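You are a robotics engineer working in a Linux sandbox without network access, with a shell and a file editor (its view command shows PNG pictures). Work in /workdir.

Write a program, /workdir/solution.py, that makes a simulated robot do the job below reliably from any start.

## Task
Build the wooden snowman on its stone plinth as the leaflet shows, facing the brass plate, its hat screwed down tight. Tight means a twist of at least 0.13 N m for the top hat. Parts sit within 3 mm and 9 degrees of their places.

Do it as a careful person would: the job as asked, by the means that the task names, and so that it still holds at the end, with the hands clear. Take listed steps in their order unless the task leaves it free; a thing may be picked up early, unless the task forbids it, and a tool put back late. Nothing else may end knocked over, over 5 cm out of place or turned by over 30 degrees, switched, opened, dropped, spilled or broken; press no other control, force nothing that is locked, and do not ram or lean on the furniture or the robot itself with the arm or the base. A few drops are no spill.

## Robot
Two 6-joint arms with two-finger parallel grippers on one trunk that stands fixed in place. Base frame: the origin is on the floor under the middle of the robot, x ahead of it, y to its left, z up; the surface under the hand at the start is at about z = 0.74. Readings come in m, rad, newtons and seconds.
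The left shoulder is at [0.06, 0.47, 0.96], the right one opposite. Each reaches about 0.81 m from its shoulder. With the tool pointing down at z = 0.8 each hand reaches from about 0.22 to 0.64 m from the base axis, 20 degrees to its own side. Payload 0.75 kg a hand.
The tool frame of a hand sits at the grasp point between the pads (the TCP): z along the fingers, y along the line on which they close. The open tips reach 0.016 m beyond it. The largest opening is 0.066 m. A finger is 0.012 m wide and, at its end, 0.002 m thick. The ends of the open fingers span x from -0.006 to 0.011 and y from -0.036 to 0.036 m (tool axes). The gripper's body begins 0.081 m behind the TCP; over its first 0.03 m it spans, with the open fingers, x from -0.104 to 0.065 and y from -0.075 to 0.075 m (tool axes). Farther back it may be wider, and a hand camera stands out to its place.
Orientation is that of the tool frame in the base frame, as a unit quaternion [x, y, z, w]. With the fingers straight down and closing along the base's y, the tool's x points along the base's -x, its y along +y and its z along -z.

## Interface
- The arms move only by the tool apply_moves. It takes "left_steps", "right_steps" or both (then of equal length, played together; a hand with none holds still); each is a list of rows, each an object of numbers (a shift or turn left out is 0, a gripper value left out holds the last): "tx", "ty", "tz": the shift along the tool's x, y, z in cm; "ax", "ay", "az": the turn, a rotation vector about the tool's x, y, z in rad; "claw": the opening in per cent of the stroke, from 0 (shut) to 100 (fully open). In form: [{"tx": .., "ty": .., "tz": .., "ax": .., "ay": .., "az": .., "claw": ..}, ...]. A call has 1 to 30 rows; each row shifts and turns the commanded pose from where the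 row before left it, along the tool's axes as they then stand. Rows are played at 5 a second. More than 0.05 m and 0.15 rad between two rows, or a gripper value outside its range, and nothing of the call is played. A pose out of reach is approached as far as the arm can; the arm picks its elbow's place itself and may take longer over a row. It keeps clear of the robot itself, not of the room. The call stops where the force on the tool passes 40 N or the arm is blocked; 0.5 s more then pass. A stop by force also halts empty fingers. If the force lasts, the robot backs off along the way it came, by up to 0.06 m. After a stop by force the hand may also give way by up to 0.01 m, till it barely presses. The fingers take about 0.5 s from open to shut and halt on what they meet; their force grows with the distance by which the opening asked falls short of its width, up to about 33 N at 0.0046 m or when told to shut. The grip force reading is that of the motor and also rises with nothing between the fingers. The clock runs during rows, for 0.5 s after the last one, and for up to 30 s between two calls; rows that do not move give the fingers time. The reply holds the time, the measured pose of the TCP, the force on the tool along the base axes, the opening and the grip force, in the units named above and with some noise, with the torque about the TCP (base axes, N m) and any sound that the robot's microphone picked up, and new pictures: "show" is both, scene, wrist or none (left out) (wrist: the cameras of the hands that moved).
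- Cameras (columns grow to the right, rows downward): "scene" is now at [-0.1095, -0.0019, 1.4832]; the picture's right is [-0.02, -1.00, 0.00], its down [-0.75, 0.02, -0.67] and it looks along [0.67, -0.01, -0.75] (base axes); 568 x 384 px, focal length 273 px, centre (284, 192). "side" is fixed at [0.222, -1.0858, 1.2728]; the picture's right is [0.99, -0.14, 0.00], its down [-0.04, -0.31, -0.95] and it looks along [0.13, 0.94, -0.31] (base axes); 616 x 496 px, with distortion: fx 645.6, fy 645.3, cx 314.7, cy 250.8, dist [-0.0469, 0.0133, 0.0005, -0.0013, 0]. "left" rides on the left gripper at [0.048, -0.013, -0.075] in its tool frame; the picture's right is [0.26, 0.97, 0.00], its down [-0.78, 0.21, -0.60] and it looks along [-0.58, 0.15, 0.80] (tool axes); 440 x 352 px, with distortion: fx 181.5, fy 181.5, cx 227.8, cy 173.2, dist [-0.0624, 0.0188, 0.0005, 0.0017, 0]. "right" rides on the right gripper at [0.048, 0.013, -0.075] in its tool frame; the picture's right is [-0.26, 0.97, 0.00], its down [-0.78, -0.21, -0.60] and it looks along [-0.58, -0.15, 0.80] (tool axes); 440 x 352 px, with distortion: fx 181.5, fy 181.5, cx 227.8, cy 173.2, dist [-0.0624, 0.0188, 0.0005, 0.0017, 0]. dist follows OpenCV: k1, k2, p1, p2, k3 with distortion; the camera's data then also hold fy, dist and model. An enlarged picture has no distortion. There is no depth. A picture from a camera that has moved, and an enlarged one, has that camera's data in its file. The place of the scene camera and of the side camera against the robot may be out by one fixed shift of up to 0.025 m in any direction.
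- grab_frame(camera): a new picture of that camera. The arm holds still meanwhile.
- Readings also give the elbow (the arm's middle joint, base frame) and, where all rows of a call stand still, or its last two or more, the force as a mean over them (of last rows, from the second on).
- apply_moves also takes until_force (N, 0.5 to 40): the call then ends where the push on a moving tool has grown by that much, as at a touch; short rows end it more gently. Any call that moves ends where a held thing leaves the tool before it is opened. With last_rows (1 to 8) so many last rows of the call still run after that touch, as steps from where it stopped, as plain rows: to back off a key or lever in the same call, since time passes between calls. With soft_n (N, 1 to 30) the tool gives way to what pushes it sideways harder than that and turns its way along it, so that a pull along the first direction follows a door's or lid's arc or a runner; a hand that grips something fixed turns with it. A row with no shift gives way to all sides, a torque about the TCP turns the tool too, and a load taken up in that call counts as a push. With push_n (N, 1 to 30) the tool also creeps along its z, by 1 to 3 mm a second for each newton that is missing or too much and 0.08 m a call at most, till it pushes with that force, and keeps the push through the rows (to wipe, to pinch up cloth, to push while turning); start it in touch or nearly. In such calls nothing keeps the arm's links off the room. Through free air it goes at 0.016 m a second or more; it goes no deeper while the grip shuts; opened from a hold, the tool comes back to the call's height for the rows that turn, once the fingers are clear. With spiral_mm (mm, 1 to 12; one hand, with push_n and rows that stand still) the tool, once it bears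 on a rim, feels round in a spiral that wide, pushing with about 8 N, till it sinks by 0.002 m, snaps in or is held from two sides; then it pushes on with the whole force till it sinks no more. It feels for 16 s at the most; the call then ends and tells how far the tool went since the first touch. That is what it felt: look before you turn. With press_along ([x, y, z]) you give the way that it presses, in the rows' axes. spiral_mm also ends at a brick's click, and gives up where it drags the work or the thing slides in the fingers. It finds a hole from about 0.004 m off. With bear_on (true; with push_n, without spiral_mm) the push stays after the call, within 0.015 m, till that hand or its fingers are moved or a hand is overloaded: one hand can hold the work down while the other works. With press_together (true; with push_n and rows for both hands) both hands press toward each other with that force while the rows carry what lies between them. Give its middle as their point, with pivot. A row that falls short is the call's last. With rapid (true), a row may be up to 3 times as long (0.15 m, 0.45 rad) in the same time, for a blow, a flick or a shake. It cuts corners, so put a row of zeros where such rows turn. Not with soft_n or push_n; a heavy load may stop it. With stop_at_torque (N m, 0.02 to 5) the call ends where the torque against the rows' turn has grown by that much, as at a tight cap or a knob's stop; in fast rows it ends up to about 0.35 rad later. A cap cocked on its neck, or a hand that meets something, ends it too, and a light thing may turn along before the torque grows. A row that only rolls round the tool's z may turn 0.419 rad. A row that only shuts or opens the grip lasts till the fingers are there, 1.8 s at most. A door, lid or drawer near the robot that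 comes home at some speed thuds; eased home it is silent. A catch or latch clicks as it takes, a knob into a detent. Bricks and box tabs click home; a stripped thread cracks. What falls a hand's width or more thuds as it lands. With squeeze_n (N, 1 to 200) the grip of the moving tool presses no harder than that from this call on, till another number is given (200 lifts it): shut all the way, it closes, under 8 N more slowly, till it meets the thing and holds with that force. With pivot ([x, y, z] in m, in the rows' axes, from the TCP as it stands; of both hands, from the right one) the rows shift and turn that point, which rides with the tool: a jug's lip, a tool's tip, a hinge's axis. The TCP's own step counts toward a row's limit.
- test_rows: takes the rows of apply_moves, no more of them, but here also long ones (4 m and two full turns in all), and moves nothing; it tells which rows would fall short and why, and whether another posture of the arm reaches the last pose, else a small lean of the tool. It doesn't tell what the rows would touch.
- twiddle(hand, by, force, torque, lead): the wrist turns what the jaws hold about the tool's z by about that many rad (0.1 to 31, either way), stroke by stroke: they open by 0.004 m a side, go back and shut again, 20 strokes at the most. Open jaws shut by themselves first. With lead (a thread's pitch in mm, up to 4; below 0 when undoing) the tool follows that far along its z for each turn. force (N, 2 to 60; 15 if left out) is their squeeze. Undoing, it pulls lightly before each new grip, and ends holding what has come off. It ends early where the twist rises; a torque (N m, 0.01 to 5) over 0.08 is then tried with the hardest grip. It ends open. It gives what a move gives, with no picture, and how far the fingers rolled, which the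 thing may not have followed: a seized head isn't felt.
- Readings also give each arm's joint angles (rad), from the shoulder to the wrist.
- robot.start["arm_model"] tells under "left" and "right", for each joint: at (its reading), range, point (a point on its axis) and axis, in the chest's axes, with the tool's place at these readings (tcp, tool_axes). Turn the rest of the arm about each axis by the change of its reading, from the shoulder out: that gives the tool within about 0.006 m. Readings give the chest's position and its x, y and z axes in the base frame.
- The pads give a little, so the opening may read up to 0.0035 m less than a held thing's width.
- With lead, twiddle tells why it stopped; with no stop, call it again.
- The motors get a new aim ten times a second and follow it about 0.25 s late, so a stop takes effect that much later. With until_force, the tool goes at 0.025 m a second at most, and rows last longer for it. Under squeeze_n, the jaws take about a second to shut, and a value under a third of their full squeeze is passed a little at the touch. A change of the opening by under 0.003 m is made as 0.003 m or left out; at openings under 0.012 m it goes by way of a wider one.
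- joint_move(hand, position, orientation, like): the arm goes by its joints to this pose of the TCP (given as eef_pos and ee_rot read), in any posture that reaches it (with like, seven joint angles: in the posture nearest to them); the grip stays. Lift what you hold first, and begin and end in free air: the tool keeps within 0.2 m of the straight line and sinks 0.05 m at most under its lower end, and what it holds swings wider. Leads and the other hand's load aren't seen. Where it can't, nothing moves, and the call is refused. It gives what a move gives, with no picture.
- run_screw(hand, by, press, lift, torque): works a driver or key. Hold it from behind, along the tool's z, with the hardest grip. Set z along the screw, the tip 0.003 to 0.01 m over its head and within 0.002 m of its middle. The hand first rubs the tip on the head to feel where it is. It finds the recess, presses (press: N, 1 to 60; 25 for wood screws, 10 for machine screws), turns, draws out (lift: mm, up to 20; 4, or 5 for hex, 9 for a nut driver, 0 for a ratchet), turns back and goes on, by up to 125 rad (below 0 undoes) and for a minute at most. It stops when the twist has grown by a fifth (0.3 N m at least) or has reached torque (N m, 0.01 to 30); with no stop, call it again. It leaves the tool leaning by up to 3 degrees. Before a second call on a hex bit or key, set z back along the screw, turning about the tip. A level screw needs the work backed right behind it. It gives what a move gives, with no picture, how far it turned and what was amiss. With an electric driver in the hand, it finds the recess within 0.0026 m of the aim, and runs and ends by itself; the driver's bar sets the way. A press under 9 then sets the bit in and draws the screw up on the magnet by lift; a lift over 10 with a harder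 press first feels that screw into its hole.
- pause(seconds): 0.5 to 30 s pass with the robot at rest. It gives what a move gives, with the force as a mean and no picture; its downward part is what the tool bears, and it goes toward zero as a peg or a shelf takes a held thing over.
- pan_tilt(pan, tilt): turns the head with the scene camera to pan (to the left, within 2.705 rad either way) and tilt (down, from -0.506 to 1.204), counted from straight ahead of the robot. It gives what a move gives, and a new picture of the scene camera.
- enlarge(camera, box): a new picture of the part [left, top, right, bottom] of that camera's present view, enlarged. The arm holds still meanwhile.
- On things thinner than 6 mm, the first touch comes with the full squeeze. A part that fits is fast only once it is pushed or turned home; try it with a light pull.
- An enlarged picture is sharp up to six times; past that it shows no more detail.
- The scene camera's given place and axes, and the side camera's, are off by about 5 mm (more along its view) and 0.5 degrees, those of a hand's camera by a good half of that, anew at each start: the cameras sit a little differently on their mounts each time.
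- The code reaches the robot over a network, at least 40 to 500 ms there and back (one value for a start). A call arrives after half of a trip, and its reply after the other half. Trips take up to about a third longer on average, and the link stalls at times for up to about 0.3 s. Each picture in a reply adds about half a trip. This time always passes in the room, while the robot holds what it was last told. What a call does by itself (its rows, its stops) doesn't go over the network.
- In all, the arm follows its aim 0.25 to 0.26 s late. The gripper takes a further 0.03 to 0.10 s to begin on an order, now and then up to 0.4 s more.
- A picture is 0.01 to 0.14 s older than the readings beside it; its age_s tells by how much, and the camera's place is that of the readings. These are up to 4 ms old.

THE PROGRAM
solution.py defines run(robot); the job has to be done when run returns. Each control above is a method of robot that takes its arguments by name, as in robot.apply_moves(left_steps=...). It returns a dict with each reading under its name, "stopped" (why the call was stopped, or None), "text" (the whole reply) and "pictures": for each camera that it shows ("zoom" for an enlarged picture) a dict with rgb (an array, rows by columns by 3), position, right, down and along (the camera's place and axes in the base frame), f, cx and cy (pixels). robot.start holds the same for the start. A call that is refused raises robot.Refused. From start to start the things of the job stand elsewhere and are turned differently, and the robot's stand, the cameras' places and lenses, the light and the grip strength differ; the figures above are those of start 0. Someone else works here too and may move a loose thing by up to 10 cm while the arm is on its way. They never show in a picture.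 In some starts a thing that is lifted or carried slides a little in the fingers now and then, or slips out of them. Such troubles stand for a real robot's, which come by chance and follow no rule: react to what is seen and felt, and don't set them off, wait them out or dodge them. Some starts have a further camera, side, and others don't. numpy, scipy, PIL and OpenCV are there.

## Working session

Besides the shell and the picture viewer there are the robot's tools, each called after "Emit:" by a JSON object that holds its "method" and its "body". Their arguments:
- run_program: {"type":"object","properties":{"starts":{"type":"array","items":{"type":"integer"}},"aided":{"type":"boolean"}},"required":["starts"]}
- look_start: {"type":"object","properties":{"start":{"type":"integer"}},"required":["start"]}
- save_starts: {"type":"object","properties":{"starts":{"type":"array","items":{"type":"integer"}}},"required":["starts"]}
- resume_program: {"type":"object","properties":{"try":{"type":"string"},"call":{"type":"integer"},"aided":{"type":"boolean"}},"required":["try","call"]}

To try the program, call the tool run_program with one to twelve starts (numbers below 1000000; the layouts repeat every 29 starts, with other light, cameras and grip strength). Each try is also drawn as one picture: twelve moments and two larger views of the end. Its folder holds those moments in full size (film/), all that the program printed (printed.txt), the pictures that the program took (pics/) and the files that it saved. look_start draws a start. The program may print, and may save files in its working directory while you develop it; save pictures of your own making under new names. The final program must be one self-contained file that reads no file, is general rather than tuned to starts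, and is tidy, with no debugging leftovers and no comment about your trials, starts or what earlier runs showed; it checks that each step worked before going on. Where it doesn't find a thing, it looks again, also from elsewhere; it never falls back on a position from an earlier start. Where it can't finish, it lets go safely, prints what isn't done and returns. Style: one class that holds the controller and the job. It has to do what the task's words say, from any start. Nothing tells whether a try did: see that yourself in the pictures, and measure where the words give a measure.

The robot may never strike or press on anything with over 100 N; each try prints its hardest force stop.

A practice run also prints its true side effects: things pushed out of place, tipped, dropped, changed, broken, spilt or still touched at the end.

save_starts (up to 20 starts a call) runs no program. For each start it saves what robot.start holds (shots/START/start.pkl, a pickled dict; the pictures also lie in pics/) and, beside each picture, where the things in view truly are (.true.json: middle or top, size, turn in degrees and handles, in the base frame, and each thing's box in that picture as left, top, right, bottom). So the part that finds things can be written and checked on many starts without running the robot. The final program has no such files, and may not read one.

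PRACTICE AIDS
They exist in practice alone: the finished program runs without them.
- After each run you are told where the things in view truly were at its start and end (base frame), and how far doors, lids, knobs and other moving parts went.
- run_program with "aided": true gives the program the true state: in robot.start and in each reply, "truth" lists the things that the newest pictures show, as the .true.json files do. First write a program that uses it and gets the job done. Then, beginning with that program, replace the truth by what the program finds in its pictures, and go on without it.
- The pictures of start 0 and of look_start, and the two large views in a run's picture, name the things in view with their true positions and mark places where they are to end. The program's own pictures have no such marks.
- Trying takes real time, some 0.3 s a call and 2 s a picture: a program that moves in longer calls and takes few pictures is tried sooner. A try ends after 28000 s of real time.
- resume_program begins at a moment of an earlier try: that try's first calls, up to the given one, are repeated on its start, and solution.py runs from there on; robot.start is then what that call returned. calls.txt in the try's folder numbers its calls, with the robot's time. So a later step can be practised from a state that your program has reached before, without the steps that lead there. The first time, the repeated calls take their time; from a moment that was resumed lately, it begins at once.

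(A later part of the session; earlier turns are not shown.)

```bash
cd /workdir && cat src/g_builder.py src/h_see.py src/h_tsurvey.py
```

```text
# ---------------------------------------------------------------- the controller and the job

PARKED = np.array([0, -.3, 1.6, 0, 1.55, 0])
FIRM, CLUTCH, LIGHT = 200, 17, 5
REGRIP, TIGHT = 5.0, .2
ON_TABLE, IN_FINGERS = doubt(5 * Z, (6, 6, 0)), doubt((.7, 7, .7), (3.5, .2, 3.5))
GRIPPED = doubt(1, (.5, .2, .5))
IN_HOLE, SEATED = doubt((2, 2, 6), (.4, .4, 5)), doubt((1.5, 1.5, 6), .5)
ON_THREAD = doubt((.5, .5, 0), (.2, .2, 2))
POKES = np.array([(0, 0), (1.1, 0), (-1.1, 0), (2.2, 0), (-2.2, 0), (.6, .9), (-.6, -.9), (.6, -.9), (-.6, .9),
                  (3.3, 0), (-3.3, 0), (1.7, .9), (-1.7, -.9), (1.7, -.9), (-1.7, .9)]) * MM


class Trouble(Exception):
    """A step did not work."""


class Builder:
    def __init__(self, robot):
        self.robot = robot
        self.things, self.head, self.bare = {}, None, np.zeros((0, 3))
        self.tight = self.shaken = False
        self.arms = [self.new_arm(name, side) for name, side in SIDES.items()]
        self.note(robot.start)
        for name in ('plinth', 'block', 'leaflet', *PARTS):
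            self.add(name)

    def new_arm(self, name, side):
        """An arm's state. `error` is what its readings lack: six joint angles and a shift of its base."""
        start = self.robot.start
        joints = read_joints(start, name)
        hand = body(tool_at(side, joints))
        lens = picture(start['pictures'][name])
        camera = body(inverse(hand.frame) @ lens.told, parent=hand)
        return Record(name=name, side=side, hand=hand, camera=camera, lens=lens, fingers=body(np.eye(4), parent=hand, margin=1.5 * MM),
                      command=joints, lags=np.zeros((3, 6)), error=np.zeros(9), held=None, place=None, joints=joints,
                      spread=np.diag(np.array([.012, .015, .015, .045, .045, .045, .014, .014, .01]) ** 2))

    # ------------------------------------------------------------ readings and motion

    def note(self, reply):
        for arm in self.arms:
            joints = read_joints(reply, arm.name)
            way = np.linalg.norm(joints - arm.joints)
            arm.spread = arm.spread + way * np.diag(np.r_[[.004] * 6, [.001] * 3] ** 2)
            arm.joints, arm.width = joints, reply[arm.name + '_grip_width']
            arm.torque = np.dot(reply[arm.name + '_wrist_torque'], tool_at(arm.side, joints)[:3, 2])
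            arm.hand.frame = self.true_tool(arm, joints)
        return reply

    def true_tool(self, arm, joints):
        return shift(arm.error[6:]) @ tool_at(arm.side, joints + arm.error[:6])

    def solve(self, arm, tools):
        joints = joints_for(arm.side, shift(-arm.error[6:]) @ tools) - arm.error[:6]
        if not ((joints > LIMITS[:, 0]) & (joints < LIMITS[:, 1])).all():
            raise Trouble(f'a pose is out of the {arm.name} arm\'s reach')
        return joints

    def play(self, arm, path, **options):
        """Takes the joints along a path, aiming past it by as much as each joint sags and sticks.
        Gives the way that each joint last turned."""
        here, ways, rows = arm.joints, np.zeros(6, int), []
        for joints in path:
            turning = np.abs(joints - here) > .0007
            ways, here = np.where(turning, np.sign(joints - here), ways).astype(int), np.where(turning, joints, here)
            sag, play = sticking(arm.side, here)
            command = here + sag + ways * play + arm.lags[ways, range(6)]
            step = twist(tool_at(arm.side, arm.command), tool_at(arm.side, command))
            parts = 1 + int(max(np.linalg.norm(step[:3]) / .145, np.linalg.norm(step[3:]) / .048))
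            for share in np.linspace(arm.command, command, parts + 1)[1:]:
                step = twist(tool_at(arm.side, arm.command), tool_at(arm.side, share)) * (1, 1, 1, 100, 100, 100)
                rows.append(dict(zip(('ax', 'ay', 'az', 'tx', 'ty', 'tz'), step.tolist())))
                arm.command = share
        rows.append({})
        for first in range(0, len(rows), 30):
            reply = self.note(self.robot.apply_moves(**{arm.name + '_steps': rows[first:first + 30]}, **options))
            if reply['stopped']:
                arm.command = arm.joints + sticking(arm.side, arm.joints)[0] / 2
                raise Trouble(f'the {arm.name} arm was stopped: {reply["stopped"]}')
        return ways

    def follow(self, arm, path):
        """Plays a path through free air and learns from its end how far the joints lag each way."""
        ways = self.play(arm, path)
        if np.abs(arm.joints - path[-1]).max() > .08:
            raise Trouble(f'the {arm.name} arm fell short')
        arm.lags[ways, range(6)] += np.abs(ways) * np.clip((path[-1] - arm.joints) * .3, -.003, .003)

    def line(self, arm, tool, pace=12 * MM):
        """The joints' path along a straight line to a tool pose, easing off at its end."""
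        start = arm.hand.frame
        step = twist(start, tool)
        count = int(np.ceil(max(np.linalg.norm(step[3:]) / pace, np.linalg.norm(step[:3]) / .06, 1e-3) * 1.5))
        shares = np.sin(np.linspace(0, np.pi / 2, count + 1)[1:])
        return self.solve(arm, np.array([moved(start, step * share) for share in shares]))

    def glide(self, arm, tool, pace=12 * MM):
        self.follow(arm, self.line(arm, tool, pace))

    def known(self):
        return [thing for thing in self.things.values() if not any(item.lost for item in lineage(thing))]

    def solids(self, but=None):
        return TRUNK + [s for thing in self.known() if thing is not but for s in solids_at(thing.shape, world(thing))]

    def room(self, arm, joints, solids):
        """How much room the hand, the forearm and a held part have at some joint angles."""
        frames = shift(arm.error[6:]) @ chain(arm.side, joints + arm.error[:6])[0]
        finger = FINGER_SKIN[::2] + Y * arm.width / 2
        points = [finger, finger * (1, -1, 1), PALM_SKIN]
        if arm.held:
            points.append(carry(arm.held.frame, arm.held.skin))
        points = carry(frames[-1], np.vstack(points))
        forearm = np.linspace(frames[2, :3, 3], frames[3, :3, 3], 8)[2:]
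        return min(gaps(points, solids, .04).min(), points[:, 2].min() - TABLE, gaps(forearm, solids, .09).min() - .05)

    def roomy(self, arm, tool, need):
        """Whether the hand can take a pose and has so much room there."""
        joints = joints_for(arm.side, tool) - arm.error[:6]
        return strain(arm.side, tool) < np.inf and self.room(arm, joints, self.solids(but=arm.held)) > need

    def spaced(self, arm, corners):
        """A path through joint angles, in steps that fit into rows."""
        path = []
        for start, end in zip(corners, corners[1:]):
            tools = [tool_at(arm.side, joints) for joints in np.linspace(start, end, 7)]
            steps = np.array([twist(*pair) for pair in zip(tools, tools[1:])])
            count = 6 * max(np.linalg.norm(steps[:, 3:], axis=1).max() / .03, np.linalg.norm(steps[:, :3], axis=1).max() / .11)
            path += list(np.linspace(start, end, 2 + int(max(count, np.abs(end - start).max() / .12)))[1:])
        return path

    def travel(self, arm, goal):
        """Goes to the joint angles by a way that keeps clear of all things."""
        start, solids = arm.joints, self.solids(but=arm.held)
        ends = [(tool_at(arm.side, joints)[:3, 3], self.room(arm, joints, solids)) for joints in (start, goal)]

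        def clear(joints):
            place = tool_at(arm.side, joints)[:3, 3]
            need = min(.03, *(.7 * room - MM + .15 * np.linalg.norm(place - end) for end, room in ends))
            return self.room(arm, joints, solids) >= need

        def raised(joints, height):
            higher = joints_for(arm.side, shift(Z * height) @ tool_at(arm.side, joints))
            straight = np.abs(higher - joints).max() < 1 and (higher > LIMITS[:, 0]).all() and (higher < LIMITS[:, 1]).all()
            return higher if straight else joints - (0, height / .45, 0, 0, 0, 0)

        heights = sorted(itertools.product((0, .04, .08, .14, .22), repeat=2), key=sum)
        detours = [[raised(start, first), raised(goal, second)] for first, second in heights]
        chance = np.random.default_rng(0)
        for _ in range(150):
            detours.append([np.clip(raised(joints, chance.uniform(0, .15)) + chance.normal(0, .1, 6), *(LIMITS.T + [[.1], [-.1]]))
                            for joints in (start, goal)])
        for detour in detours:
            path = self.spaced(arm, [start, *detour, goal])
            halves = [(first + second) / 2 for first, second in zip([start] + path, path)]
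            if all(map(clear, path)) and all(map(clear, halves)):
                return self.follow(arm, path[:-1] + [path[-1] + (path[-2] - path[-1]) * share for share in (.4, .1, 0)])
        raise Trouble(f'no clear way for the {arm.name} arm')

    def park(self, arm):
        """Takes an arm out of the way, and there ties its commanded pose to a known one again."""
        if np.abs(arm.joints - PARKED).max() > .1:
            self.travel(arm, PARKED)
            tool = tool_at(arm.side, PARKED)
            self.note(self.robot.joint_move(hand=arm.name, position=tool[:3, 3].tolist(),
                                            orientation=Rotation.from_matrix(tool[:3, :3]).as_quat().tolist(),
                                            like=np.insert(PARKED, 2, 0).tolist()))
            arm.command, arm.lags = PARKED, np.zeros((3, 6))

    def claw(self, arm, width, squeeze=FIRM):
        rows = [{'claw': float(np.clip(100 * width / WIDEST, 0, 100))}, {}]
        self.note(self.robot.apply_moves(**{arm.name + '_steps': rows}, squeeze_n=squeeze))

    # ------------------------------------------------------------ seeing with a hand's camera

    def snap(self, arm, focus=None):
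        """An undistorted picture of all that a hand's camera sees, or an enlarged one of some points."""
        size = arm.lens.size
        middle = half = size / 2
        if focus is not None:
            places = pixels(arm.lens, carry(inverse(world(arm.camera)), focus))
            half = half * np.clip(((np.ptp(places, axis=0) + 30) / size).max(), 1 / 3, 1)
            middle = np.clip((places.min(0) + places.max(0)) / 2, half, size - half)
        box = np.rint(np.r_[middle - half, middle + half]).astype(int).tolist()
        return picture(self.robot.enlarge(camera=arm.name, box=box)['pictures']['zoom'])

    def sights(self, pic, camera, things, screens):
        return [Record(pic=pic, camera=camera, body=thing, screens=[other for other in screens if other is not thing])
                for thing in things]

    def calibrate_camera(self, arm):
        """Finds how the camera truly sits on its hand from the finger tips in its picture."""
        pic = self.snap(arm)
        arm.fingers.shape = both_fingers(FINGER_TIP, arm.width)
        sights = self.sights(pic, loosen(arm.camera, doubt(.3, 3)), [arm.fingers], [])
        search(sights, [arm.camera])
        refine(sights, [arm.camera])
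        self.show(sights)
        return sights[0].support > .7

    def match(self, pic, camera, mover, things, fingers=(), subject=None):
        """Fits the body that bears the camera, and the things in view. The subject, and what fits badly, is
        sought farther off; what still doesn't fit is left out. Gives the names of those things."""
        sights = [sight for sight in self.sights(pic, camera, things, [*self.known(), *fingers]) if len(outline(sight).points) > 8]
        before, missed = [(item, item.frame, item.spread) for item in [mover] + things], []
        while True:
            for item, item.frame, spread in before:
                loosen(item, spread if item is mover else spread + item.sway * .002)
            if not sights:
                return missed
            bodies = [mover] + [sight.body for sight in sights]
            search([sight for sight in sights if sight.body.parent is not mover], [mover])
            for sight in sights:
                if sight.body.parent is None:
                    search([sight], [sight.body], 1500)
            refine(sights, bodies, (6, 3, 2))
            for sight in [sight for sight in sights if sight.support < .45 or sight.body is subject]:
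                refind(sight, fingers)
            refine(sights, bodies, (2,))
            self.show(sights)
            poor = [sight.body.name for sight in sights if sight.support < .4 and sight.count > 15]
            for sight in sights:
                if sight.count > 15:
                    sight.body.amiss = sight.support < .33
            if not poor:
                return missed
            sights, missed = [sight for sight in sights if sight.body.name not in poor], missed + poor

    def look(self, arm, *needed, focus=None):
        """Fits the hand's true pose, and the things near it, to a fresh picture of the hand's camera."""
        arm.view, arm.fingers.shape = self.snap(arm, focus), both_fingers(WHOLE_FINGER, arm.width)
        believed = arm.hand.frame
        rates = np.hstack([joint_rates(arm.side, arm.joints + arm.error[:6], shift(-arm.error[6:]) @ believed),
                           np.vstack([np.zeros((3, 3)), believed[:3, :3].T])])
        expected = rates @ arm.spread @ rates.T + doubt(.03, .15)
        near = [thing for thing in self.known()
                if thing.kind != 'leaflet' and np.linalg.norm(world(thing)[:3, 3] - believed[:3, 3]) < .4]
        if arm.held and arm.held.parent is arm.hand:
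            arm.held.frame, arm.held.spread = arm.held.anchor, about(inverse(arm.held.anchor), GRIPPED)
        missed = self.match(arm.view, arm.camera, loosen(arm.hand, expected), near, [arm.fingers], arm.held)
        gain = arm.spread @ rates.T @ np.linalg.inv(expected)
        self.innovation = twist(believed, arm.hand.frame)
        arm.error = arm.error + gain @ twist(believed, arm.hand.frame)
        arm.spread = arm.spread - gain @ (expected - arm.hand.spread) @ gain.T
        tall = [self.things[name] for name in ('plinth', 'block') if self.things[name].amiss]
        for thing in [*needed, *tall]:
            if thing.name in missed:
                raise Trouble(f'the {thing.name} is not where it was')

    def show(self, sights):
        pass

    def vantage(self, point, direction, distance, arms=None):
        """Brings an empty hand's camera to look at a point from about a direction, and gives its arm."""
        rays = [(0, direction)] + [(tilt, rot(swing(Z, direction) + 1e-9) @ rot(spoke * tilt * DEG) @ Z)
                                   for tilt in (15, 30, 45) for spoke in spokes(8)]
        options = []
        for arm, (tilt, ray) in itertools.product([arm for arm in arms or self.arms if not arm.held], rays):
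            gaze = pose(swing(Z, unit((-.3, 0, .95))), arm.camera.frame[:3, 3])
            tools = pose(swing(Z, -ray + 1e-9), point + ray * distance) @ SPINS @ inverse(gaze)
            ways = np.abs(joints_for(arm.side, tools) - arm.joints).max(1)
            options += [(cost, arm, tool) for cost, tool in zip(strain(arm.side, tools) + tilt / 15 + ways / 4, tools) if cost < np.inf]
        for _, arm, tool in sorted(options, key=lambda option: option[0]):
            if self.roomy(arm, tool, min(.035, distance / 9)):
                self.use(arm)
                self.claw(arm, WIDEST)
                self.travel(arm, self.solve(arm, tool))
                return arm
        raise Trouble('no hand can look there')

    def inspect(self, thing):
        """Looks at a part from a safe distance along its axis, and finds anew how it is turned about that axis."""
        frame, turns, seated = world(thing), PARTS[thing.name].turns, self.entered(thing)
        direction = frame[:3, 2] if seated else unit(Z - .5 * frame[:3, 1] * (thing.kind in ('buttoned', 'head')))
        arm = self.vantage(carry(frame, PARTS[thing.name].grips[0].point), direction, .15 if seated else .2)
        self.look(arm, thing)
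        if turns < ROUND and thing.parent is not self.things['block']:
            self.look(arm, thing, focus=carry(world(thing), thing.skin))
            turn_to_fit(self.sights(arm.view, arm.camera, [thing], self.known() + [arm.fingers])[0], 2 * np.pi / turns, 4)
        print('inspect', thing.name, twist(frame, world(thing)) / np.repeat([DEG, MM], 3), np.sqrt(thing.spread[2, 2]) / DEG)

    def watch(self, arm, place, guided):
        """Looks closely at the held part by a place, and gives its twist from the seat. Where a hole or a
        post guides the part, that tells how it lies in the fingers."""
        thing = arm.held
        mouth = carry(self.seat(place, place.entry), np.multiply(cuboid((-20, 20), (-20, 20), (-30, 0)), MM))
        if guided:
            self.lodge(thing, place, (1, 1, 1, 0, 0, 1))
        try:
            self.look(arm, thing, *filter(None, [place.base]), focus=np.vstack([mouth, carry(world(thing), thing.skin)]))
        finally:
            if guided:
                self.hold(arm, thing)
        return twist(self.seat(place), world(thing))
    # ------------------------------------------------------------ finding things

    def panorama(self):
        """A sharp picture of the table from the head, pieced together from enlarged ones at one brightness."""
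        raw = self.note(self.robot.pan_tilt(pan=0, tilt=.95))['pictures']['scene']
        whole, zoom = picture(raw), 4
        corners = pixels(whole, carry(inverse(whole.told), cuboid((.15, .8), (-.56, .56), (TABLE, TABLE + .19))))
        low, high = np.maximum(corners.min(0), 0).astype(int), np.minimum(corners.max(0), whole.size).astype(int)
        step = whole.size // zoom
        canvas = np.zeros((*(zoom * (high - low))[::-1], 3), np.float32)
        starts = [np.linspace(first, last - size, int(np.ceil((last - first) / size))).astype(int).tolist()
                  for first, last, size in zip(low, high, step)]
        for left, top in itertools.product(*starts):
            box = [left, top, left + int(step[0]), top + int(step[1])]
            tile = np.float32(self.robot.enlarge(camera='scene', box=box)['pictures']['zoom']['rgb'])
            small = cv2.resize(tile, tuple(step.tolist()), interpolation=cv2.INTER_AREA)
            gain = np.median((raw['rgb'][top:box[3], left:box[2]] + 1.0) / (small + 1), axis=(0, 1))
            (x, y), (width, height) = zoom * ((left, top) - low), zoom * step
            canvas[y:y + height, x:x + width] = cv2.resize(tile, (width, height)) * gain
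        return lens_picture(canvas, whole.focal * zoom, (whole.centre + .5 - low) * zoom - .5, whole.told)

    def seek(self, pic, camera, thing, middle, reach):
        """Searches a picture for a lost thing, with all that rides on it, on the table around a point."""
        riders = [other for other in self.things.values() if any(item is thing for item in lineage(other))]
        probe = body(np.eye(4), shape=shape(*[placed(other.shape, inverse(world(thing)) @ world(other)) for other in riders]))
        big = thing.name not in PARTS
        pitch = (6 if big else 3) * MM
        spots = np.stack(np.meshgrid(*[np.arange(at_ - size, at_ + size, pitch) for at_, size in zip(middle, reach)], 0), -1).reshape(-1, 3)
        spots = spots[gaps(spots + Z * (TABLE + 10 * MM), self.solids()[len(TRUNK):]) > 10 * MM]
        turns = np.linspace(-np.pi, np.pi, 60, endpoint=False) if big else (0, .5, 1)
        rests = np.array([standing(thing.kind, 0, 0, turn) for turn in turns])
        scale = pic.focal / np.linalg.norm(world(camera)[:3, 3] - (*middle, TABLE))
        sight = Record(pic=pic, camera=camera, body=probe, screens=self.known())
        before, results = (camera.frame, camera.spread * (camera is self.head)), []
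        for probe.frame in scan(shrunk(pic, max(1, .8 * pitch * scale)), camera, probe, rests, spots, 12):
            camera.frame = before[0]
            bodies = [loosen(probe, doubt(2 * Z * big, (4, 4, 0))), loosen(camera, before[1])]
            search([sight], [probe])
            refine([sight], bodies)
            if not big:
                turn_to_fit(sight, 2 * np.pi / PARTS[thing.name].turns)
            results.append((sight.support * (sight.count > 15), probe.frame, camera.frame, camera.spread))
            if results[-1][0] > .9:
                break
        print('seek', thing.name, [round(float(r[0]), 2) for r in results])
        support, frame, *fitted = max(results, key=lambda result: result[0], default=(0, None))
        camera.frame, camera.spread = fitted if support > .65 else before
        if support > .65:
            thing.frame, thing.parent, thing.lost = frame, None, False
            self.attach(thing, None, ON_TABLE)
            thing.spread = doubt((1 if big else 4) * Z, (1.5, 1.5, 0))

    def bare_table(self, pic):
        """The spots around which the head camera sees nothing but table."""
        spots = np.stack(np.meshgrid(np.arange(.26, .56, .02), np.arange(-.34, .35, .02), TABLE), -1).reshape(-1, 3)
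        around = np.vstack([spokes(24) * radius for radius in (.01, .025, .04, .055)])
        places = pixels(pic, carry(inverse(world(self.head)), spots[:, None] + around))
        columns, rows = np.moveaxis(np.clip(np.rint(places), 0, pic.size - 1).astype(int), -1, 0)
        colours = np.log(pic.colours[rows, columns] + 10)
        even = np.ptp(colours, axis=1).max(1) < .25
        plain = np.abs(colours.mean(1) - np.median(colours[even], axis=(0, 1))).max(1) < .2 if even.any() else even
        vacated = [(*thing.frame[:2, 3], TABLE) for thing in self.known() if thing.name in PARTS and thing.parent is None]
        return np.vstack([spots[even & plain], *vacated])

    def survey(self):
        """Parks the arms, checks in the head camera's view what stands on the table, and seeks what is lost."""
        for arm in self.arms:
            self.park(arm)
        pic = self.panorama()
        if self.head is None:
            self.head = body(pic.told, about(pose(pic.told[:3, :3].T), doubt((.4, .4, 0), (0, 0, 14))))
        else:
            loosen(self.head, doubt(.1, 2))
            standing_things = [thing for thing in self.known() if thing.parent is None]
            for name in self.match(pic, self.head, self.head, standing_things):
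                self.things[name].lost = True
        for thing in self.things.values():
            thing.amiss = False
            if thing.lost:
                self.seek(pic, self.head, thing, *((.72, 0), (.16, .35)) if thing.kind == 'leaflet' else ((.45, 0), (.25, .5)))
        self.bare = np.vstack([self.bare, self.bare_table(pic)])

    def seek_by_hand(self, thing):
        """Seeks a lost thing with a hand's camera: around its last place, and then all over the table."""
        for middle in [thing.frame[:2, 3]] * (thing.frame[2, 3] > 0) + [(x, y) for y in (0, .25, -.25) for x in (.52, .33)]:
            try:
                arm = self.vantage(np.r_[middle, TABLE], Z, .34)
            except Trouble:
                continue
            self.look(arm)
            self.seek(self.snap(arm), arm.camera, thing, middle, (.14, .16))
            if not thing.lost:
                return
        raise Trouble(f'the {thing.name} is nowhere to be seen')
```

```bash
cd /workdir && cat src/i_plan.py src/j_hands.py
```

```text
    # ------------------------------------------------------------ choosing the way for a part

    def add(self, name):
        """Enters a thing: a trimming at its home on the block, any other as yet to be found."""
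        kind, home = (PARTS[name].kind, PARTS[name].home) if name in PARTS else (name, None)
        thing = self.things[name] = body(np.eye(4), name=name, kind=kind, shape=SHAPES[kind], skin=skin(SHAPES[kind], 6 * MM))
        thing.lost = home is None
        if home:
            thing.frame = home.mouth @ shift(-Z * home.depth)
            thing.parent, thing.bed = self.things[home.host], home.depth
            thing.sway, thing.spread = SEATED, doubt((2, 2, 2 * (kind == 'earmuffs')), .5)

    def attach(self, thing, parent, sway, bed=0.0):
        """Lets a thing ride on a hand or another thing, or lie on the table, from where it is now.
        `sway` is how it may shift there, and `bed` how deep it sits in its parent."""
        thing.frame = world(thing) if parent is None else inverse(world(parent)) @ world(thing)
        thing.parent, thing.sway, thing.spread, thing.bed, thing.trust = parent, sway, sway / 16, bed, 1

    def hold(self, arm, thing):
        """Lets a part ride in the fingers. One camera tells a slim part's distance badly, so it is trusted little."""
        self.attach(thing, arm.hand, about(inverse(world(thing)) @ arm.hand.frame, IN_FINGERS))
        arm.held, thing.anchor, thing.trust = thing, thing.frame, .02 if PARTS[thing.name].peg else 1

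    def lodge(self, thing, place, free):
        """Lets a part ride at a place, with those of its deviations from the seat that are free there."""
        self.attach(thing, place.base, IN_HOLE if place.entry else ON_TABLE, place.entry)
        thing.frame = moved(place.seat, twist(place.seat, thing.frame) * free)

    def seat(self, place, height=0.0):
        return (place.seat if place.base is None else world(place.base) @ place.seat) @ shift(Z * height)

    def goal(self, thing):
        """A part's seat on the plinth; `ahead` is the cost that remains after each turn of it there."""
        item = PARTS[thing.name]
        seat = inverse(PARTS[item.host].seat) @ item.seat if item.host in PARTS else item.seat
        return Record(base=self.things[item.host], seat=seat, entry=item.entry, drops=item.drops, final=True,
                      ahead=np.where(np.arange(ROUND) % (ROUND // item.turns), np.inf, 0))

    def misfit(self, thing):
        """How a part lies against the nearest of its right poses on the plinth, as a twist; and that pose."""
        item = PARTS[thing.name]
        seats = world(self.things['plinth']) @ item.seat @ SPINS[::ROUND // item.turns]
        offs = np.array([twist(seat, world(thing)) for seat in seats])
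        turn = np.linalg.norm(offs[:, :3], axis=1).argmin()
        return offs[turn] * (1, 1, item.turns < ROUND, 1, 1, 1), turn * (ROUND // item.turns)

    def entered(self, thing):
        """Whether a part is on its post or in its hole, though maybe not all the way or turned amiss."""
        off = twist(self.seat(self.goal(thing)), world(thing))
        return np.hypot(*off[3:5]) < 4 * MM and -4 * MM < off[5] < PARTS[thing.name].entry - 2 * MM

    def stopovers(self, thing):
        """Places where a part can wait for a new grip: empty holes for a peg, else free spots on the table."""
        item, solids, places = PARTS[thing.name], self.solids(but=thing), []
        for hole in UPRIGHT_HOLES + [item.home] * (thing.kind == 'nose') if item.peg else ():
            base, entry = self.things[hole.host], min(hole.depth, item.peg)
            if gaps(carry(world(base) @ hole.mouth, [Z * 5 * MM]), solids)[0] > 2 * MM:
                places.append(Record(base=base, seat=hole.mouth @ shift(-Z * entry), entry=entry))
        if not item.peg:
            places = [Record(base=None, seat=standing(thing.kind, *spot), entry=0.0) for spot in self.free_spots(thing)]
        return [Record(**vars(place), drops=(0,), final=False, ahead=np.full(ROUND, np.inf)) for place in places]

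    def free_spots(self, thing):
        """The roomiest spots of bare table to the left, in the middle and to the right."""
        solids = [s for other in self.known() if other is not thing for s in solids_at(other.shape, world(other))]
        room = gaps(self.bare + Z * 15 * MM, solids, .1)
        spots = []
        for middle in ((.36, .22), (.3, 0), (.45, 0), (.36, -.22)):
            merit = np.where(room > 45 * MM, room - .3 * np.linalg.norm(self.bare[:, :2] - middle, axis=1), -np.inf)
            if np.isfinite(merit).any() and tuple(self.bare[merit.argmax(), :2]) not in spots:
                spots.append(tuple(self.bare[merit.argmax(), :2]))
        return spots

    def leave_costs(self, arm, holds, place, solids):
        frame = self.seat(place)
        return grip_costs(arm.side, holds, frame, frame[:3, 2] * (place.entry + HOVER), solids, place.drops)

    def routes(self, thing, detours):
        """The places where a part can go next, and the cost of bringing it home by each arm, grip and side."""
        holds, solids = PARTS[thing.name].grips, self.solids(but=thing)
        places = [self.goal(thing)] + (self.stopovers(thing) if detours else [])
        costs = [np.array([turnings(self.leave_costs(arm, holds, place, solids)[0]) for arm in self.arms]) for place in places]
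        for _ in range(3):
            rest = np.min([(cost + place.ahead[:, None, None]).min(1) for cost, place in zip(costs, places)], axis=0)
            rest += [hold.costs for hold in holds]
            for cost, place in zip(costs[1:], places[1:]):
                place.ahead = REGRIP + (cost + rest[:, None]).min((0, 2, 3))
        return places, rest

    def choose_grip(self, thing):
        """The arm and the grip that bring a part to its seat most easily."""
        holds, solids = PARTS[thing.name].grips, self.solids(but=thing)
        run = world(thing)[:3, 2] * (thing.bed + HOVER) if thing.bed else Z * HOVER
        taking = np.array([grip_costs(arm.side, holds, world(thing), run, solids)[0] for arm in self.arms])
        for detours in (False, True):
            thing.places, rest = self.routes(thing, detours)
            if (taking + rest).min() < REGRIP:
                break
        if (taking + rest).min() == np.inf:
            raise Trouble(f'no grip for the {thing.name}')
        which, row, spin = cheapest(taking + rest)
        print('PLAN', thing.name, (taking + rest).min(), self.arms[which].name, np.degrees(np.arccos(-holds[row].tools[0, 2, 2])), holds[row].width)
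        return self.arms[which], Record(tool=holds[row].tools[spin], width=holds[row].width)

    def choose_place(self, arm):
        """Where the held part goes next, as it now lies in the fingers."""
        thing = arm.held
        hold, solids = Record(tools=SPINS @ inverse(thing.frame), width=arm.width + 1.5 * MM), self.solids(but=thing)
        for _ in range(2):
            costs, drops = np.swapaxes([self.leave_costs(arm, [hold], place, solids) for place in thing.places], 0, 1)[:, :, 0]
            costs += [place.ahead for place in thing.places]
            if costs.min() < np.inf:
                which, turn = cheapest(costs)
                place = thing.places[which]
                print('PLACE', which, turn, costs.min())
                return Record(base=place.base, seat=place.seat @ SPINS[turn], entry=place.entry,
                              drop=drops[which, turn], final=place.final)
            thing.places = self.routes(thing, True)[0]
        raise Trouble(f'no place for the {thing.name}')

    def choose_stroke(self, hat):
        """The arm, the first grip and the clockwise angle of the best stroke for turning the hat."""
        solids, options = self.solids(but=hat), []
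        for arm, hold in itertools.product(self.arms, PARTS['hat'].grips):
            tools = world(hat) @ hold.tools
            costs, joints = strain(arm.side, tools), joints_for(arm.side, tools)
            costs += [crowding([tool, tool @ shift(-Z * STANDOFF)], opening(hold.width), solids) if cost < np.inf else 0
                      for tool, cost in zip(tools, costs)]
            for first, count in itertools.product(range(ROUND), range(3, 22)):
                spins = first - np.arange(count + 1)
                if np.abs(np.diff(joints[spins], axis=0)).max() < .6:
                    cost = costs[spins].max() + 4 * hold.costs[0] + 12 / count
                    options.append((cost, arm, Record(tool=hold.tools[first], width=hold.width), count * 2 * np.pi / ROUND))
        cost, *stroke = min(options, key=lambda option: option[0], default=[np.inf])
        if cost == np.inf:
            raise Trouble('no hand can turn the hat')
        print('STROKE', cost, stroke[0].name, np.degrees(np.arccos(-stroke[1].tool[2, 2])), stroke[2])
        return stroke

    # ------------------------------------------------------------ taking and fitting parts

    def approach(self, arm, thing, grip):
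        """Brings the open fingers before a part, and then nearly around it."""
        self.use(arm)
        self.claw(arm, opening(grip.width))
        self.travel(arm, self.solve(arm, world(thing) @ grip.tool @ shift(-Z * STANDOFF)))
        self.look(arm, thing)
        off = twist(arm.hand.frame, world(thing) @ grip.tool @ shift(-Z * STANDOFF))
        print('approach', off / np.repeat([DEG, MM], 3))
        if np.linalg.norm(off[:3]) > 20 * DEG or np.linalg.norm(off[3:]) > 20 * MM:
            raise Trouble(f'the {thing.name} lies otherwise than it did')
        self.glide(arm, world(thing) @ grip.tool @ shift(-Z * 18 * MM))
        self.look(arm, thing)

    def shut_on(self, arm, thing, grip, squeeze):
        """Steers the open fingers to their place on a part and shuts them."""
        for _ in range(4):
            off = twist(arm.hand.frame, world(thing) @ grip.tool)
            if np.abs(off[3:]).max() < 1 * MM and np.abs(off[:3]).max() < 1.5 * DEG:
                break
            self.glide(arm, world(thing) @ grip.tool)
            self.look(arm, thing)
        off = twist(arm.hand.frame, world(thing) @ grip.tool)
        print('take off', _, off[:3] / DEG, off[3:] / MM)
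        if np.abs(off[3:]).max() > 4 * MM:
            raise Trouble(f'the fingers do not get around the {thing.name}')
        self.claw(arm, 0, squeeze)
        print('width', arm.width, grip.width)
        if abs(arm.width - grip.width + 1 * MM) > 4 * MM:
            raise Trouble(f'the {thing.name} is not in the fingers')

    def grasp(self, arm, thing, grip):
        """Takes hold of a part where it is. One that sits in another is held lightly."""
        self.approach(arm, thing, grip)
        self.shut_on(arm, thing, grip, LIGHT if thing.bed else FIRM)
        arm.place = Record(base=thing.parent, seat=thing.frame, entry=thing.bed)
        self.hold(arm, thing)
        if not arm.place.entry:
            thing.anchor = shift(-Y * carry(thing.frame, grip.tool[:3, 3])[1]) @ thing.frame

    def lift(self, arm):
        """Lifts the held part, or draws it out of its hole in short steps and sees that the holder stays behind."""
        thing, source = arm.held, arm.place
        first, before = self.seat(source), thing.frame
        if source.entry:
            height, stride = twist(first, world(thing))[5], (4 if source.entry < .04 else 30) * MM
            for _ in range(8):
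                if height > source.entry - 5 * MM:
                    break
                aim = min(height + stride, source.entry - 3 * MM)
                self.play(arm, self.line(arm, first @ shift(Z * aim) @ inverse(thing.frame), 4 * MM))
                source.base.spread = source.base.spread + source.base.sway / 16
                off = self.watch(arm, source, twist(first, world(thing))[5] < source.entry - 1.5 * MM)
                height = off[5]
                print('draw', aim, off / np.repeat([DEG, MM], 3), twist(first, self.seat(source)) / np.repeat([DEG, MM], 3))
            else:
                raise Trouble(f'the {thing.name} sticks in the {source.base.name}')
            self.claw(arm, 0)
            self.glide(arm, first @ shift(Z * (source.entry + 2 * HOVER)) @ inverse(thing.frame), 6 * MM)
        else:
            self.glide(arm, shift(Z * 2 * HOVER) @ arm.hand.frame, 6 * MM)
        arm.place = None
        self.look(arm, thing, focus=carry(world(thing), thing.skin))
        print('in hand', twist(before, thing.frame) / np.repeat([DEG, MM], 3), arm.width)

    def steer(self, arm, place, height, aside=np.zeros(3), guided=False):
        """Moves the held part to a height over its seat, and gives how far from there it is then seen."""
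        base, free = place.base, height > place.entry
        tool = self.seat(place, height) @ shift(aside) @ inverse(arm.held.frame)
        (self.follow if free else self.play)(arm, self.line(arm, tool, (12 if free else 5) * MM))
        if not free and base and base.name in PARTS:
            base.spread = base.spread + doubt(1.5 * Z, .1)
        off = self.watch(arm, place, guided) - np.r_[0, 0, 0, aside]
        print('steer', round(height / MM, 1), off / np.repeat([DEG, MM], 3), aside[:2] / MM, round(heading(base.frame) / DEG, 1) if base else '')
        return off

    def poke(self, arm, place, aside):
        """Lines the held part up just over its hole or post and pushes gently. Tells whether it went in."""
        snug = PARTS[arm.held.name].snug
        for hover in (4, 3, 2.5, 2, 2, 2):
            off = self.steer(arm, place, place.entry + hover * MM, aside)
            if hover < 4 and np.hypot(*off[3:5]) < (.6 if snug else 1) * MM and np.abs(off[:3]).max() < 2 * DEG:
                break
        mouth = place.entry if snug else place.entry - 15.5 * MM
        for push in (3, 6, 9):
            before, off = off, self.steer(arm, place, mouth - push * MM, aside)
            if off[5] < max(mouth - 4.3 * MM, 2 * MM):
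                return True
            if off[5] > before[5] - 1 * MM:
                break
        return False

    def enter(self, arm, place):
        """Brings the held part to its hole or post and pokes, a little elsewhere each time, till it goes in.
        A peg that is stopped stands on the rim, which tells its tip's distance from the camera."""
        thing, pokes = arm.held, list(POKES)
        for height in (place.entry + STANDOFF, place.entry + 12 * MM):
            tool = self.seat(place, height) @ inverse(thing.frame)
            if height < place.entry + STANDOFF or self.roomy(arm, tool, 15 * MM):
                self.travel(arm, self.solve(arm, tool))
                self.look(arm, thing)
        arm.place = place
        if not place.entry:
            return
        for _ in range(12):
            ray = unit(carry(inverse(self.seat(place, place.entry)), world(arm.camera)[:3, 3]))
            if self.poke(arm, place, np.dot(pokes[0], [unit(ray * (1, 1, 0)), unit(np.cross(Z, ray))])):
                return
            depth = place.entry - .4 * MM - twist(self.seat(place), world(thing))[5]
            mend = ray * depth / ray[2] if PARTS[thing.name].peg and ray[2] > .4 else 0 * ray
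            print('MEND', mend / MM)
            thing.anchor = thing.frame = thing.frame @ shift(mend)
            pokes = pokes if np.hypot(*mend[:2]) > .7 * MM else pokes[1:]
            self.play(arm, self.line(arm, shift(self.seat(place)[:3, 2] * (place.entry + 7 * MM - twist(self.seat(place), world(thing))[5])) @ arm.hand.frame))
            self.watch(arm, place, False)
        raise Trouble(f'the {thing.name} does not go in')

    def push_home(self, arm, place):
        """Pushes the held part down to its seat, harder while it doesn't move."""
        thing, snug = arm.held, PARTS[arm.held.name].snug
        if snug and place.entry:
            self.claw(arm, 0, LIGHT)
        height, push = twist(self.seat(place), world(thing))[5], 1 * MM
        for _ in range(16):
            aim = max(height - (6 if snug else 40) * MM, place.drop)
            before, height = height, self.steer(arm, place, aim - push, guided=place.entry > 0)[5]
            push += 2 * MM * (height > (before + aim) / 2 or aim == place.drop)
            if height < place.drop + .8 * MM or push > 12 * MM:
                break
        if place.base and place.base.name in PARTS:
            self.centre(arm, place)

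    def centre(self, arm, place):
        """Turns a ball to the middle of its play on the post, by the held peg that sits in it."""
        ball = place.base
        for _ in range(3):
            off = twist(PARTS[ball.name].seat, ball.frame)[2]
            if abs(off) < 1.5 * DEG:
                break
            self.steer(arm, Record(base=ball, seat=pose(-Z * off) @ place.seat, entry=place.entry), -1 * MM, guided=True)

    def release(self, arm, place):
        """Lets the held part go at a place, backs off and looks how it sits there."""
        thing = arm.held
        self.claw(arm, opening(arm.width))
        arm.held = arm.place = None
        self.lodge(thing, place, (0, 0, 1, 0, 0, PARTS[thing.name].snug))
        self.glide(arm, arm.hand.frame @ shift(-Z * STANDOFF))
        self.look(arm, thing, focus=np.vstack([carry(world(thing), thing.skin), self.seat(place)[:3, 3] + .03 * spokes(4)]))
        thing.sway = SEATED if place.entry else ON_TABLE
        print('left', twist(place.seat, thing.frame) / np.repeat([DEG, MM], 3))

    def adjust(self, thing):
        """Grips a part that has entered its place, and turns and pushes it home."""
        holds, solids, goal = PARTS[thing.name].grips, self.solids(but=thing), self.goal(thing)
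        place = Record(base=goal.base, seat=goal.seat @ SPINS[self.misfit(thing)[1]], entry=goal.entry, drop=0.0)
        costs = [grip_costs(arm.side, holds, world(thing), Z * 0, solids)[0] + [hold.costs for hold in holds]
                 + grip_costs(arm.side, holds, self.seat(place), Z * 0, solids)[0] for arm in self.arms]
        if np.min(costs) == np.inf:
            raise Trouble(f'no grip to set the {thing.name} right')
        which, row, spin = cheapest(costs)
        arm = self.arms[which]
        self.grasp(arm, thing, Record(tool=holds[row].tools[spin], width=holds[row].width))
        self.push_home(arm, place)
        self.release(arm, place)

    # ------------------------------------------------------------ screwing the hat down

    def turn_hat(self, arm, grip, angle):
        """Turns the hand clockwise about the hat's axis, and gives the twist that it then feels."""
        axis = arm.hand.frame @ inverse(grip.tool)
        angles = np.linspace(0, angle, 2 + int(abs(angle) / .125))[1:]
        self.play(arm, self.solve(arm, np.array([axis @ pose(-Z * part) @ grip.tool for part in angles])))
        return -arm.torque

    def felt_twist(self, arm):
        return -np.mean([self.note(self.robot.pause(seconds=.5)) and arm.torque for _ in range(3)])

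    def tighten(self, arm, grip, idle):
        """Turns the hat on by small steps with the hardest grip. Tells whether the twist has risen to tight."""
        self.claw(arm, 0)
        for step in range(10):
            self.turn_hat(arm, grip, .035)
            rise = self.felt_twist(arm) - idle
            print('   rise', rise)
            if rise > TIGHT or (step > 0 and rise < .06):
                break
        return rise > TIGHT

    def screw(self, hat):
        """Turns the hat down stroke by stroke, with a grip that slips before the thread could strip."""
        arm, grip, sweep = self.choose_stroke(hat)
        count = int(np.ceil((sweep - .3) / 1.5))
        hat.sway, twists = ON_THREAD, []
        self.approach(arm, hat, grip)
        for _ in range(int(9 * 2 * np.pi / (sweep - .3))):
            self.shut_on(arm, hat, grip, CLUTCH)
            for _ in range(count):
                twists.append(self.turn_hat(arm, grip, (sweep - .3) / count))
                idle = np.clip(np.median(twists), .03, .1)
                print('   twist', twists[-1], idle)
                if twists[-1] > idle + .1:
                    break
            down = twists[-1] > idle + .1 or self.misfit(hat)[0][5] < .8 * MM
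            tight = down and self.tighten(arm, grip, idle)
            self.claw(arm, opening(grip.width))
            hat.spread = hat.spread + ON_THREAD / 4
            if tight:
                self.glide(arm, arm.hand.frame @ shift(-Z * STANDOFF))
                self.look(arm, hat)
                return
            gone = -heading(inverse(world(hat)) @ arm.hand.frame @ inverse(grip.tool))
            self.turn_hat(arm, grip, -(gone % (2 * np.pi)))
            self.look(arm, hat)
            print('hat', self.misfit(hat)[0] / np.repeat([DEG, MM], 3))
        raise Trouble('the hat does not come tight')
```

```bash
cd /workdir && cat src/k_job.py dev/hooks.py dev/full.py dev/e6.py dev/replay.py dev/ed.py
```

```text
    # ------------------------------------------------------------ the job

    def use(self, arm):
        for other in self.arms:
            if other is not arm:
                self.park(other)

    def prepare(self):
        """Finds the things, and how far each arm's readings are off."""
        if self.head is None:
            self.survey()
            for arm in self.arms:
                print('camera', self.calibrate_camera(arm))
        for name in ('plinth', 'block'):
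            if self.things[name].lost:
                self.seek_by_hand(self.things[name])
        middle = (world(self.things['plinth'])[:3, 3] + world(self.things['block'])[:3, 3]) / 2
        for arm in self.arms:
            toward = unit((shoulder(arm.side) - middle) * (1, 1, 0))
            for aside, turn in ((.05, 0), (.1, -50)):
                self.vantage(middle + Y * arm.side * aside, unit(Z + .45 * rot(Z * turn * arm.side * DEG) @ toward), .36, [arm])
                self.look(arm)
        offset = np.mean([arm.error[6:] for arm in self.arms], axis=0) * (1, 1, 0)
        print('offset', offset, [arm.error for arm in self.arms])
        for item in [self.head] + [thing for thing in self.known() if thing.parent is None]:
            item.frame = shift(-offset) @ item.frame
        self.bare -= offset
        for arm in self.arms:
            arm.error[6:] -= offset
            arm.hand.frame = self.true_tool(arm, arm.joints)
        return True

    def seated(self, thing):
        """Whether a part is at its place; the hat may still be up on its thread."""
        off = self.misfit(thing)[0]
        if thing.kind == 'hat' and not self.tight:
            off[5] = max(off[5] - PARTS['hat'].drops[0], 0)
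        print('MISFIT', thing.name, off / np.repeat([DEG, MM], 3))
        turn = (4 if thing.kind == 'arm' else 7) * DEG
        return np.linalg.norm(off[:2]) < 7 * DEG and abs(off[2]) < turn and np.linalg.norm(off[3:]) < 2.2 * MM

    def recover(self):
        """Backs the hands off after a step has failed, and sees anew where everything is."""
        for arm in self.arms:
            if arm.held and arm.width < 4 * MM:
                print('DROPPED', arm.held.name)
                self.attach(arm.held, None, ON_TABLE)
                arm.held.lost, arm.held, arm.place = True, None, None
            if arm.held and arm.place:
                self.lift(arm)
            elif not arm.held and self.room(arm, arm.joints, self.solids()) < 15 * MM:
                self.claw(arm, opening(arm.width))
                self.glide(arm, arm.hand.frame @ shift(-Z * STANDOFF))
        self.survey()

    def advance(self, thing):
        """Takes the next step toward having a part at its place. Tells whether it is there."""
        holder = next((arm for arm in self.arms if arm.held is thing), None)
        lost = [other for other in self.things.values() if other.lost and other.kind != 'leaflet']
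        if any(other.amiss for other in self.known() if other.parent is None):
            self.survey()
        elif thing.amiss and not holder:
            self.inspect(thing)
        elif lost:
            self.seek_by_hand(lost[0])
        elif holder:
            place = self.choose_place(holder)
            self.enter(holder, place)
            self.push_home(holder, place)
            self.release(holder, place)
        elif not self.entered(thing):
            self.inspect(thing)
            arm, grip = self.choose_grip(thing)
            self.grasp(arm, thing, grip)
            self.lift(arm)
        elif not self.seated(thing):
            self.adjust(thing)
        elif thing.kind == 'hat' and not self.tight:
            self.screw(thing)
            self.tight = True
        else:
            return True
        return False

    def persist(self, step, *arguments):
        """Repeats a step till it tells that its work is done, and starts afresh when it fails."""
        failures = []
        for _ in range(30):
            try:
                if self.shaken:
                    self.recover()
                self.shaken = False
                if step(*arguments):
                    return
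            except Trouble as trouble:
                print(f'Starting afresh: {trouble}.')
                self.shaken, failures = True, failures + [trouble]
                if len(failures) > 7:
                    break
        raise Trouble(failures[-1] if failures else 'the work does not get on')

    def mount(self, name):
        self.persist(self.advance, self.things[name])

    def confirm(self, thing):
        """Looks at a mitten again, which other work may have jostled, and sets it right. Tells whether it was."""
        thing.spread = thing.spread + doubt(8 * Z)
        self.inspect(thing)
        if self.seated(thing):
            return True
        self.mount(thing.name)
        return False

    def build(self):
        self.persist(self.prepare)
        for name in PARTS:
            self.mount(name)
            self.dump(name)
        for name in ('left arm', 'right arm'):
            self.persist(self.confirm, self.things[name])
        for arm in self.arms:
            self.park(arm)
import glob, pickle, time, sys, traceback, os
np.set_printoptions(precision=2, suppress=True, linewidth=200)
exec(open('/workdir/dev/lay.py').read())
def overlay(sights, scale=2):
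    pic=sights[0].pic
    im=cv2.resize(np.clip(pic.colours[...,::-1],0,255).astype(np.uint8),None,fx=scale,fy=scale,interpolation=cv2.INTER_CUBIC)
    for s in sights:
        l=outline(s)
        if not len(l.points): continue
        off,w=nearest_edges(s.pic,l,3)
        for p,o,ww in zip(l.places,off,w):
            col=(0,255,0) if (ww>.3 and abs(o)<.6) else (0,255,255) if (ww>.3 and abs(o)<1.2) else (255,0,255)
            cv2.circle(im,tuple(int(x) for x in np.rint(((p+.5)*scale-.5)*16)),14,col,-1,cv2.LINE_AA,4)
    return im
LOG=open('log.txt','w')
import faulthandler; faulthandler.dump_traceback_later(LIMIT if 'LIMIT' in globals() else 2400,exit=True,file=LOG)
def print(*a,**k):
    if a and a[0]=='      refind' and max([x[0] for x in a[3:]]+[-99])<a[2]: return
    if a and a[0]=='      refind': a=a[:3]+max(a[3:],key=lambda x:x[0])
    import builtins; builtins.print(*a,file=LOG,flush=True)
class Counter:
    def __init__(s,robot): s.r=robot; s.n=0; s.start=robot.start; s.Refused=robot.Refused; s.last=robot.start
    def __getattr__(s,k):
        f=getattr(s.r,k)
        def g(**kw):
            r=f(**kw); s.n+=1; s.last=r
            if r.get('stopped') or 'sound' in r['text']: print('  REPLY',s.n,k,r['text'][:400].replace('\n',' | '))
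            return r
        return g
class Dev(Builder):
    shown=0
    def show(s,sights):
        if not sights: return
        if s.keep is not None: s.keep.append(dict(n=s.shown+1,col=sights[0].pic.colours.astype(np.float16),f=sights[0].pic.focal,c=sights[0].pic.centre,cam=world(sights[0].camera),things={getattr(x,'name','fingers'):(world(x),x.shape if not hasattr(x,'name') else x.kind,x.margin) for x in sights[0].screens+[sights[0].body]}))
        s.shown+=1; os.makedirs('ov',exist_ok=True)
        cv2.imwrite(f'ov/{s.shown:03d}.jpg',overlay(sights),[cv2.IMWRITE_JPEG_QUALITY,85])
        print(f'  [{s.shown} c{s.robot.n}]',' '.join(f"{getattr(x.body,'name','fing').replace(' ','')[:6]}:{x.count}/{x.support:.2f}" for x in sights if getattr(x,'count',0)>8), getattr(s,'innovation',np.zeros(6))/np.repeat([DEG,MM],3))
    def follow(s,arm,path):
        Builder.follow(s,arm,path); print('   joints off',np.rint((arm.joints-path[-1])*1e3).astype(int),'rows',len(path),'lags',np.rint(arm.lags[1:]*1e3).astype(int).tolist())
    keep=None
    def side(s,point,zoom=6):
        if 'side' not in s.robot.start['pictures'] and not os.environ.get('SIDE'): pass
        try: p=s.snap('side')
        except Exception as e: return
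        os.makedirs('ov',exist_ok=True); s.shown+=1; q=s.snap('side',pixels(p,carry(inverse(p.told),point)),zoom); cv2.imwrite(f'ov/{s.shown:03d}.jpg',np.uint8(q.colours[...,::-1])); print('side',s.shown)
    def prepare(s):
        Builder.prepare(s); s.dump('prep'); return True
    def mount(s,name):
        print('=====',name,'c',s.robot.n,'t',round(s.robot.last['time']) if 'time' in s.robot.last else ''); Builder.mount(s,name)
    def recover(s):
        s.dump('trouble'); Builder.recover(s)
    def dump(s,tag):
        for a in s.arms: a.view=None; a.lens=Record(size=a.lens.size,focal=a.lens.focal,centre=a.lens.centre)
        pickle.dump({k:v for k,v in vars(s).items() if k not in('robot','keep')},open(f'state_{tag.replace(" ","_")}_c{s.robot.n}.pkl','wb'))

def revive(robot,path):
    b=Dev.__new__(Dev); b.robot=Counter(robot); vars(b).update(pickle.load(open(path,'rb'))); b.robot.n=int(path.split('_c')[-1][:-4])
    for n,t in b.things.items():
        t.kind=PARTS[n].kind if n in PARTS else n; t.shape=SHAPES[t.kind]
    for a in b.arms:
        a.fingers.margin=1.5*MM
        if not hasattr(a,'lags'): a.lags=np.zeros((3,6))
    b.note(robot.start) if 'left_joint angles' in robot.start else None
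    return b
def run(robot):
    b=Dev(Counter(robot)); t0=time.time()
    try: b.build()
    except Exception: print(traceback.format_exc())
    print('END',time.time()-t0,[n for n in PARTS if not b.seated(b.things[n])],b.tight)
def run(robot):
    b=revive(robot,glob.glob('/workdir/runs/026_start2/state_earmuffs*')[0]); b.watch=('mitten arm','top hat','earmuff band','snowman head')
    try:
        for n in list(PARTS)[8:]: b.mount(n); b.dump(n); b.watch=None
    except Exception: print(traceback.format_exc())
import json,pickle,os,time,sys
from PIL import Image
np.set_printoptions(precision=2, suppress=True, linewidth=200)
exec(open('/workdir/dev/hooks.py').read().split('LOG=')[0])
class Off(Builder):
    def show(s,sights):
        s.last=sights
        if s.loud: print('     ',' '.join(f"{getattr(x.body,'name','fing').replace(' ','')[:6]}:{x.count}/{x.support:.2f}" for x in sights if getattr(x,'count',0)>8))
    loud=False
    def snap(s,arm,focus=None): return s.pic
def offline(run,state,start):
    b=Off.__new__(Off); vars(b).update(pickle.load(open(glob.glob(f'/workdir/runs/{run}/state_{state}.pkl')[0],'rb'))); b.run=run
    st=pickle.load(open(f'/workdir/shots/{start}/start.pkl','rb'))
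    for n,t in b.things.items(): t.shape=SHAPES[t.kind]
    for a in b.arms:
        a.lens=picture(st['pictures'][a.name]); a.nominal=inverse(tool_at(a.side,read_joints(st,a.name)))@a.lens.told
    return b
def feed(b,arm,n,width=None):
    E=[int(l.split()[0]) for l in open(f'/workdir/runs/{b.run}/calls.txt') if l.split()[3]=='enlarge']
    f=sorted(glob.glob(f'/workdir/runs/{b.run}/pics/*_zoom.json'),key=lambda x:int(os.path.basename(x).split('_')[0]))[E.index(n)]; raw=json.load(open(f)); raw['rgb']=np.array(Image.open(f[:-4]+'png').convert('RGB'))
    b.pic=picture(raw); j=joints_for(arm.side,b.pic.told@inverse(arm.nominal))
    arm.spread=arm.spread+np.linalg.norm(j-arm.joints)*np.diag(np.r_[[.004]*6,[.001]*3]**2); arm.joints=j; arm.hand.frame=b.true_tool(arm,j)
    if width: arm.width=width
    return b.pic
def sub(f,a,b,n=1):
    f=f if '/' in f else __import__('glob').glob(f'/workdir/src/{f}*.py')[0]
    s=open(f).read(); assert s.count(a)>=1,(f,a); open(f,'w').write(s.replace(a,b) if n==0 else s.replace(a,b,n))
def cut(f,a,b,new):
    "replace from marker a up to (not including) marker b"
    f=f if '/' in f else __import__('glob').glob(f'/workdir/src/{f}*.py')[0]
    s=open(f).read(); i=s.index(a); j=len(s) if b is None else s.index(b,i+1); open(f,'w').write(s[:i]+new+s[j:])
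```

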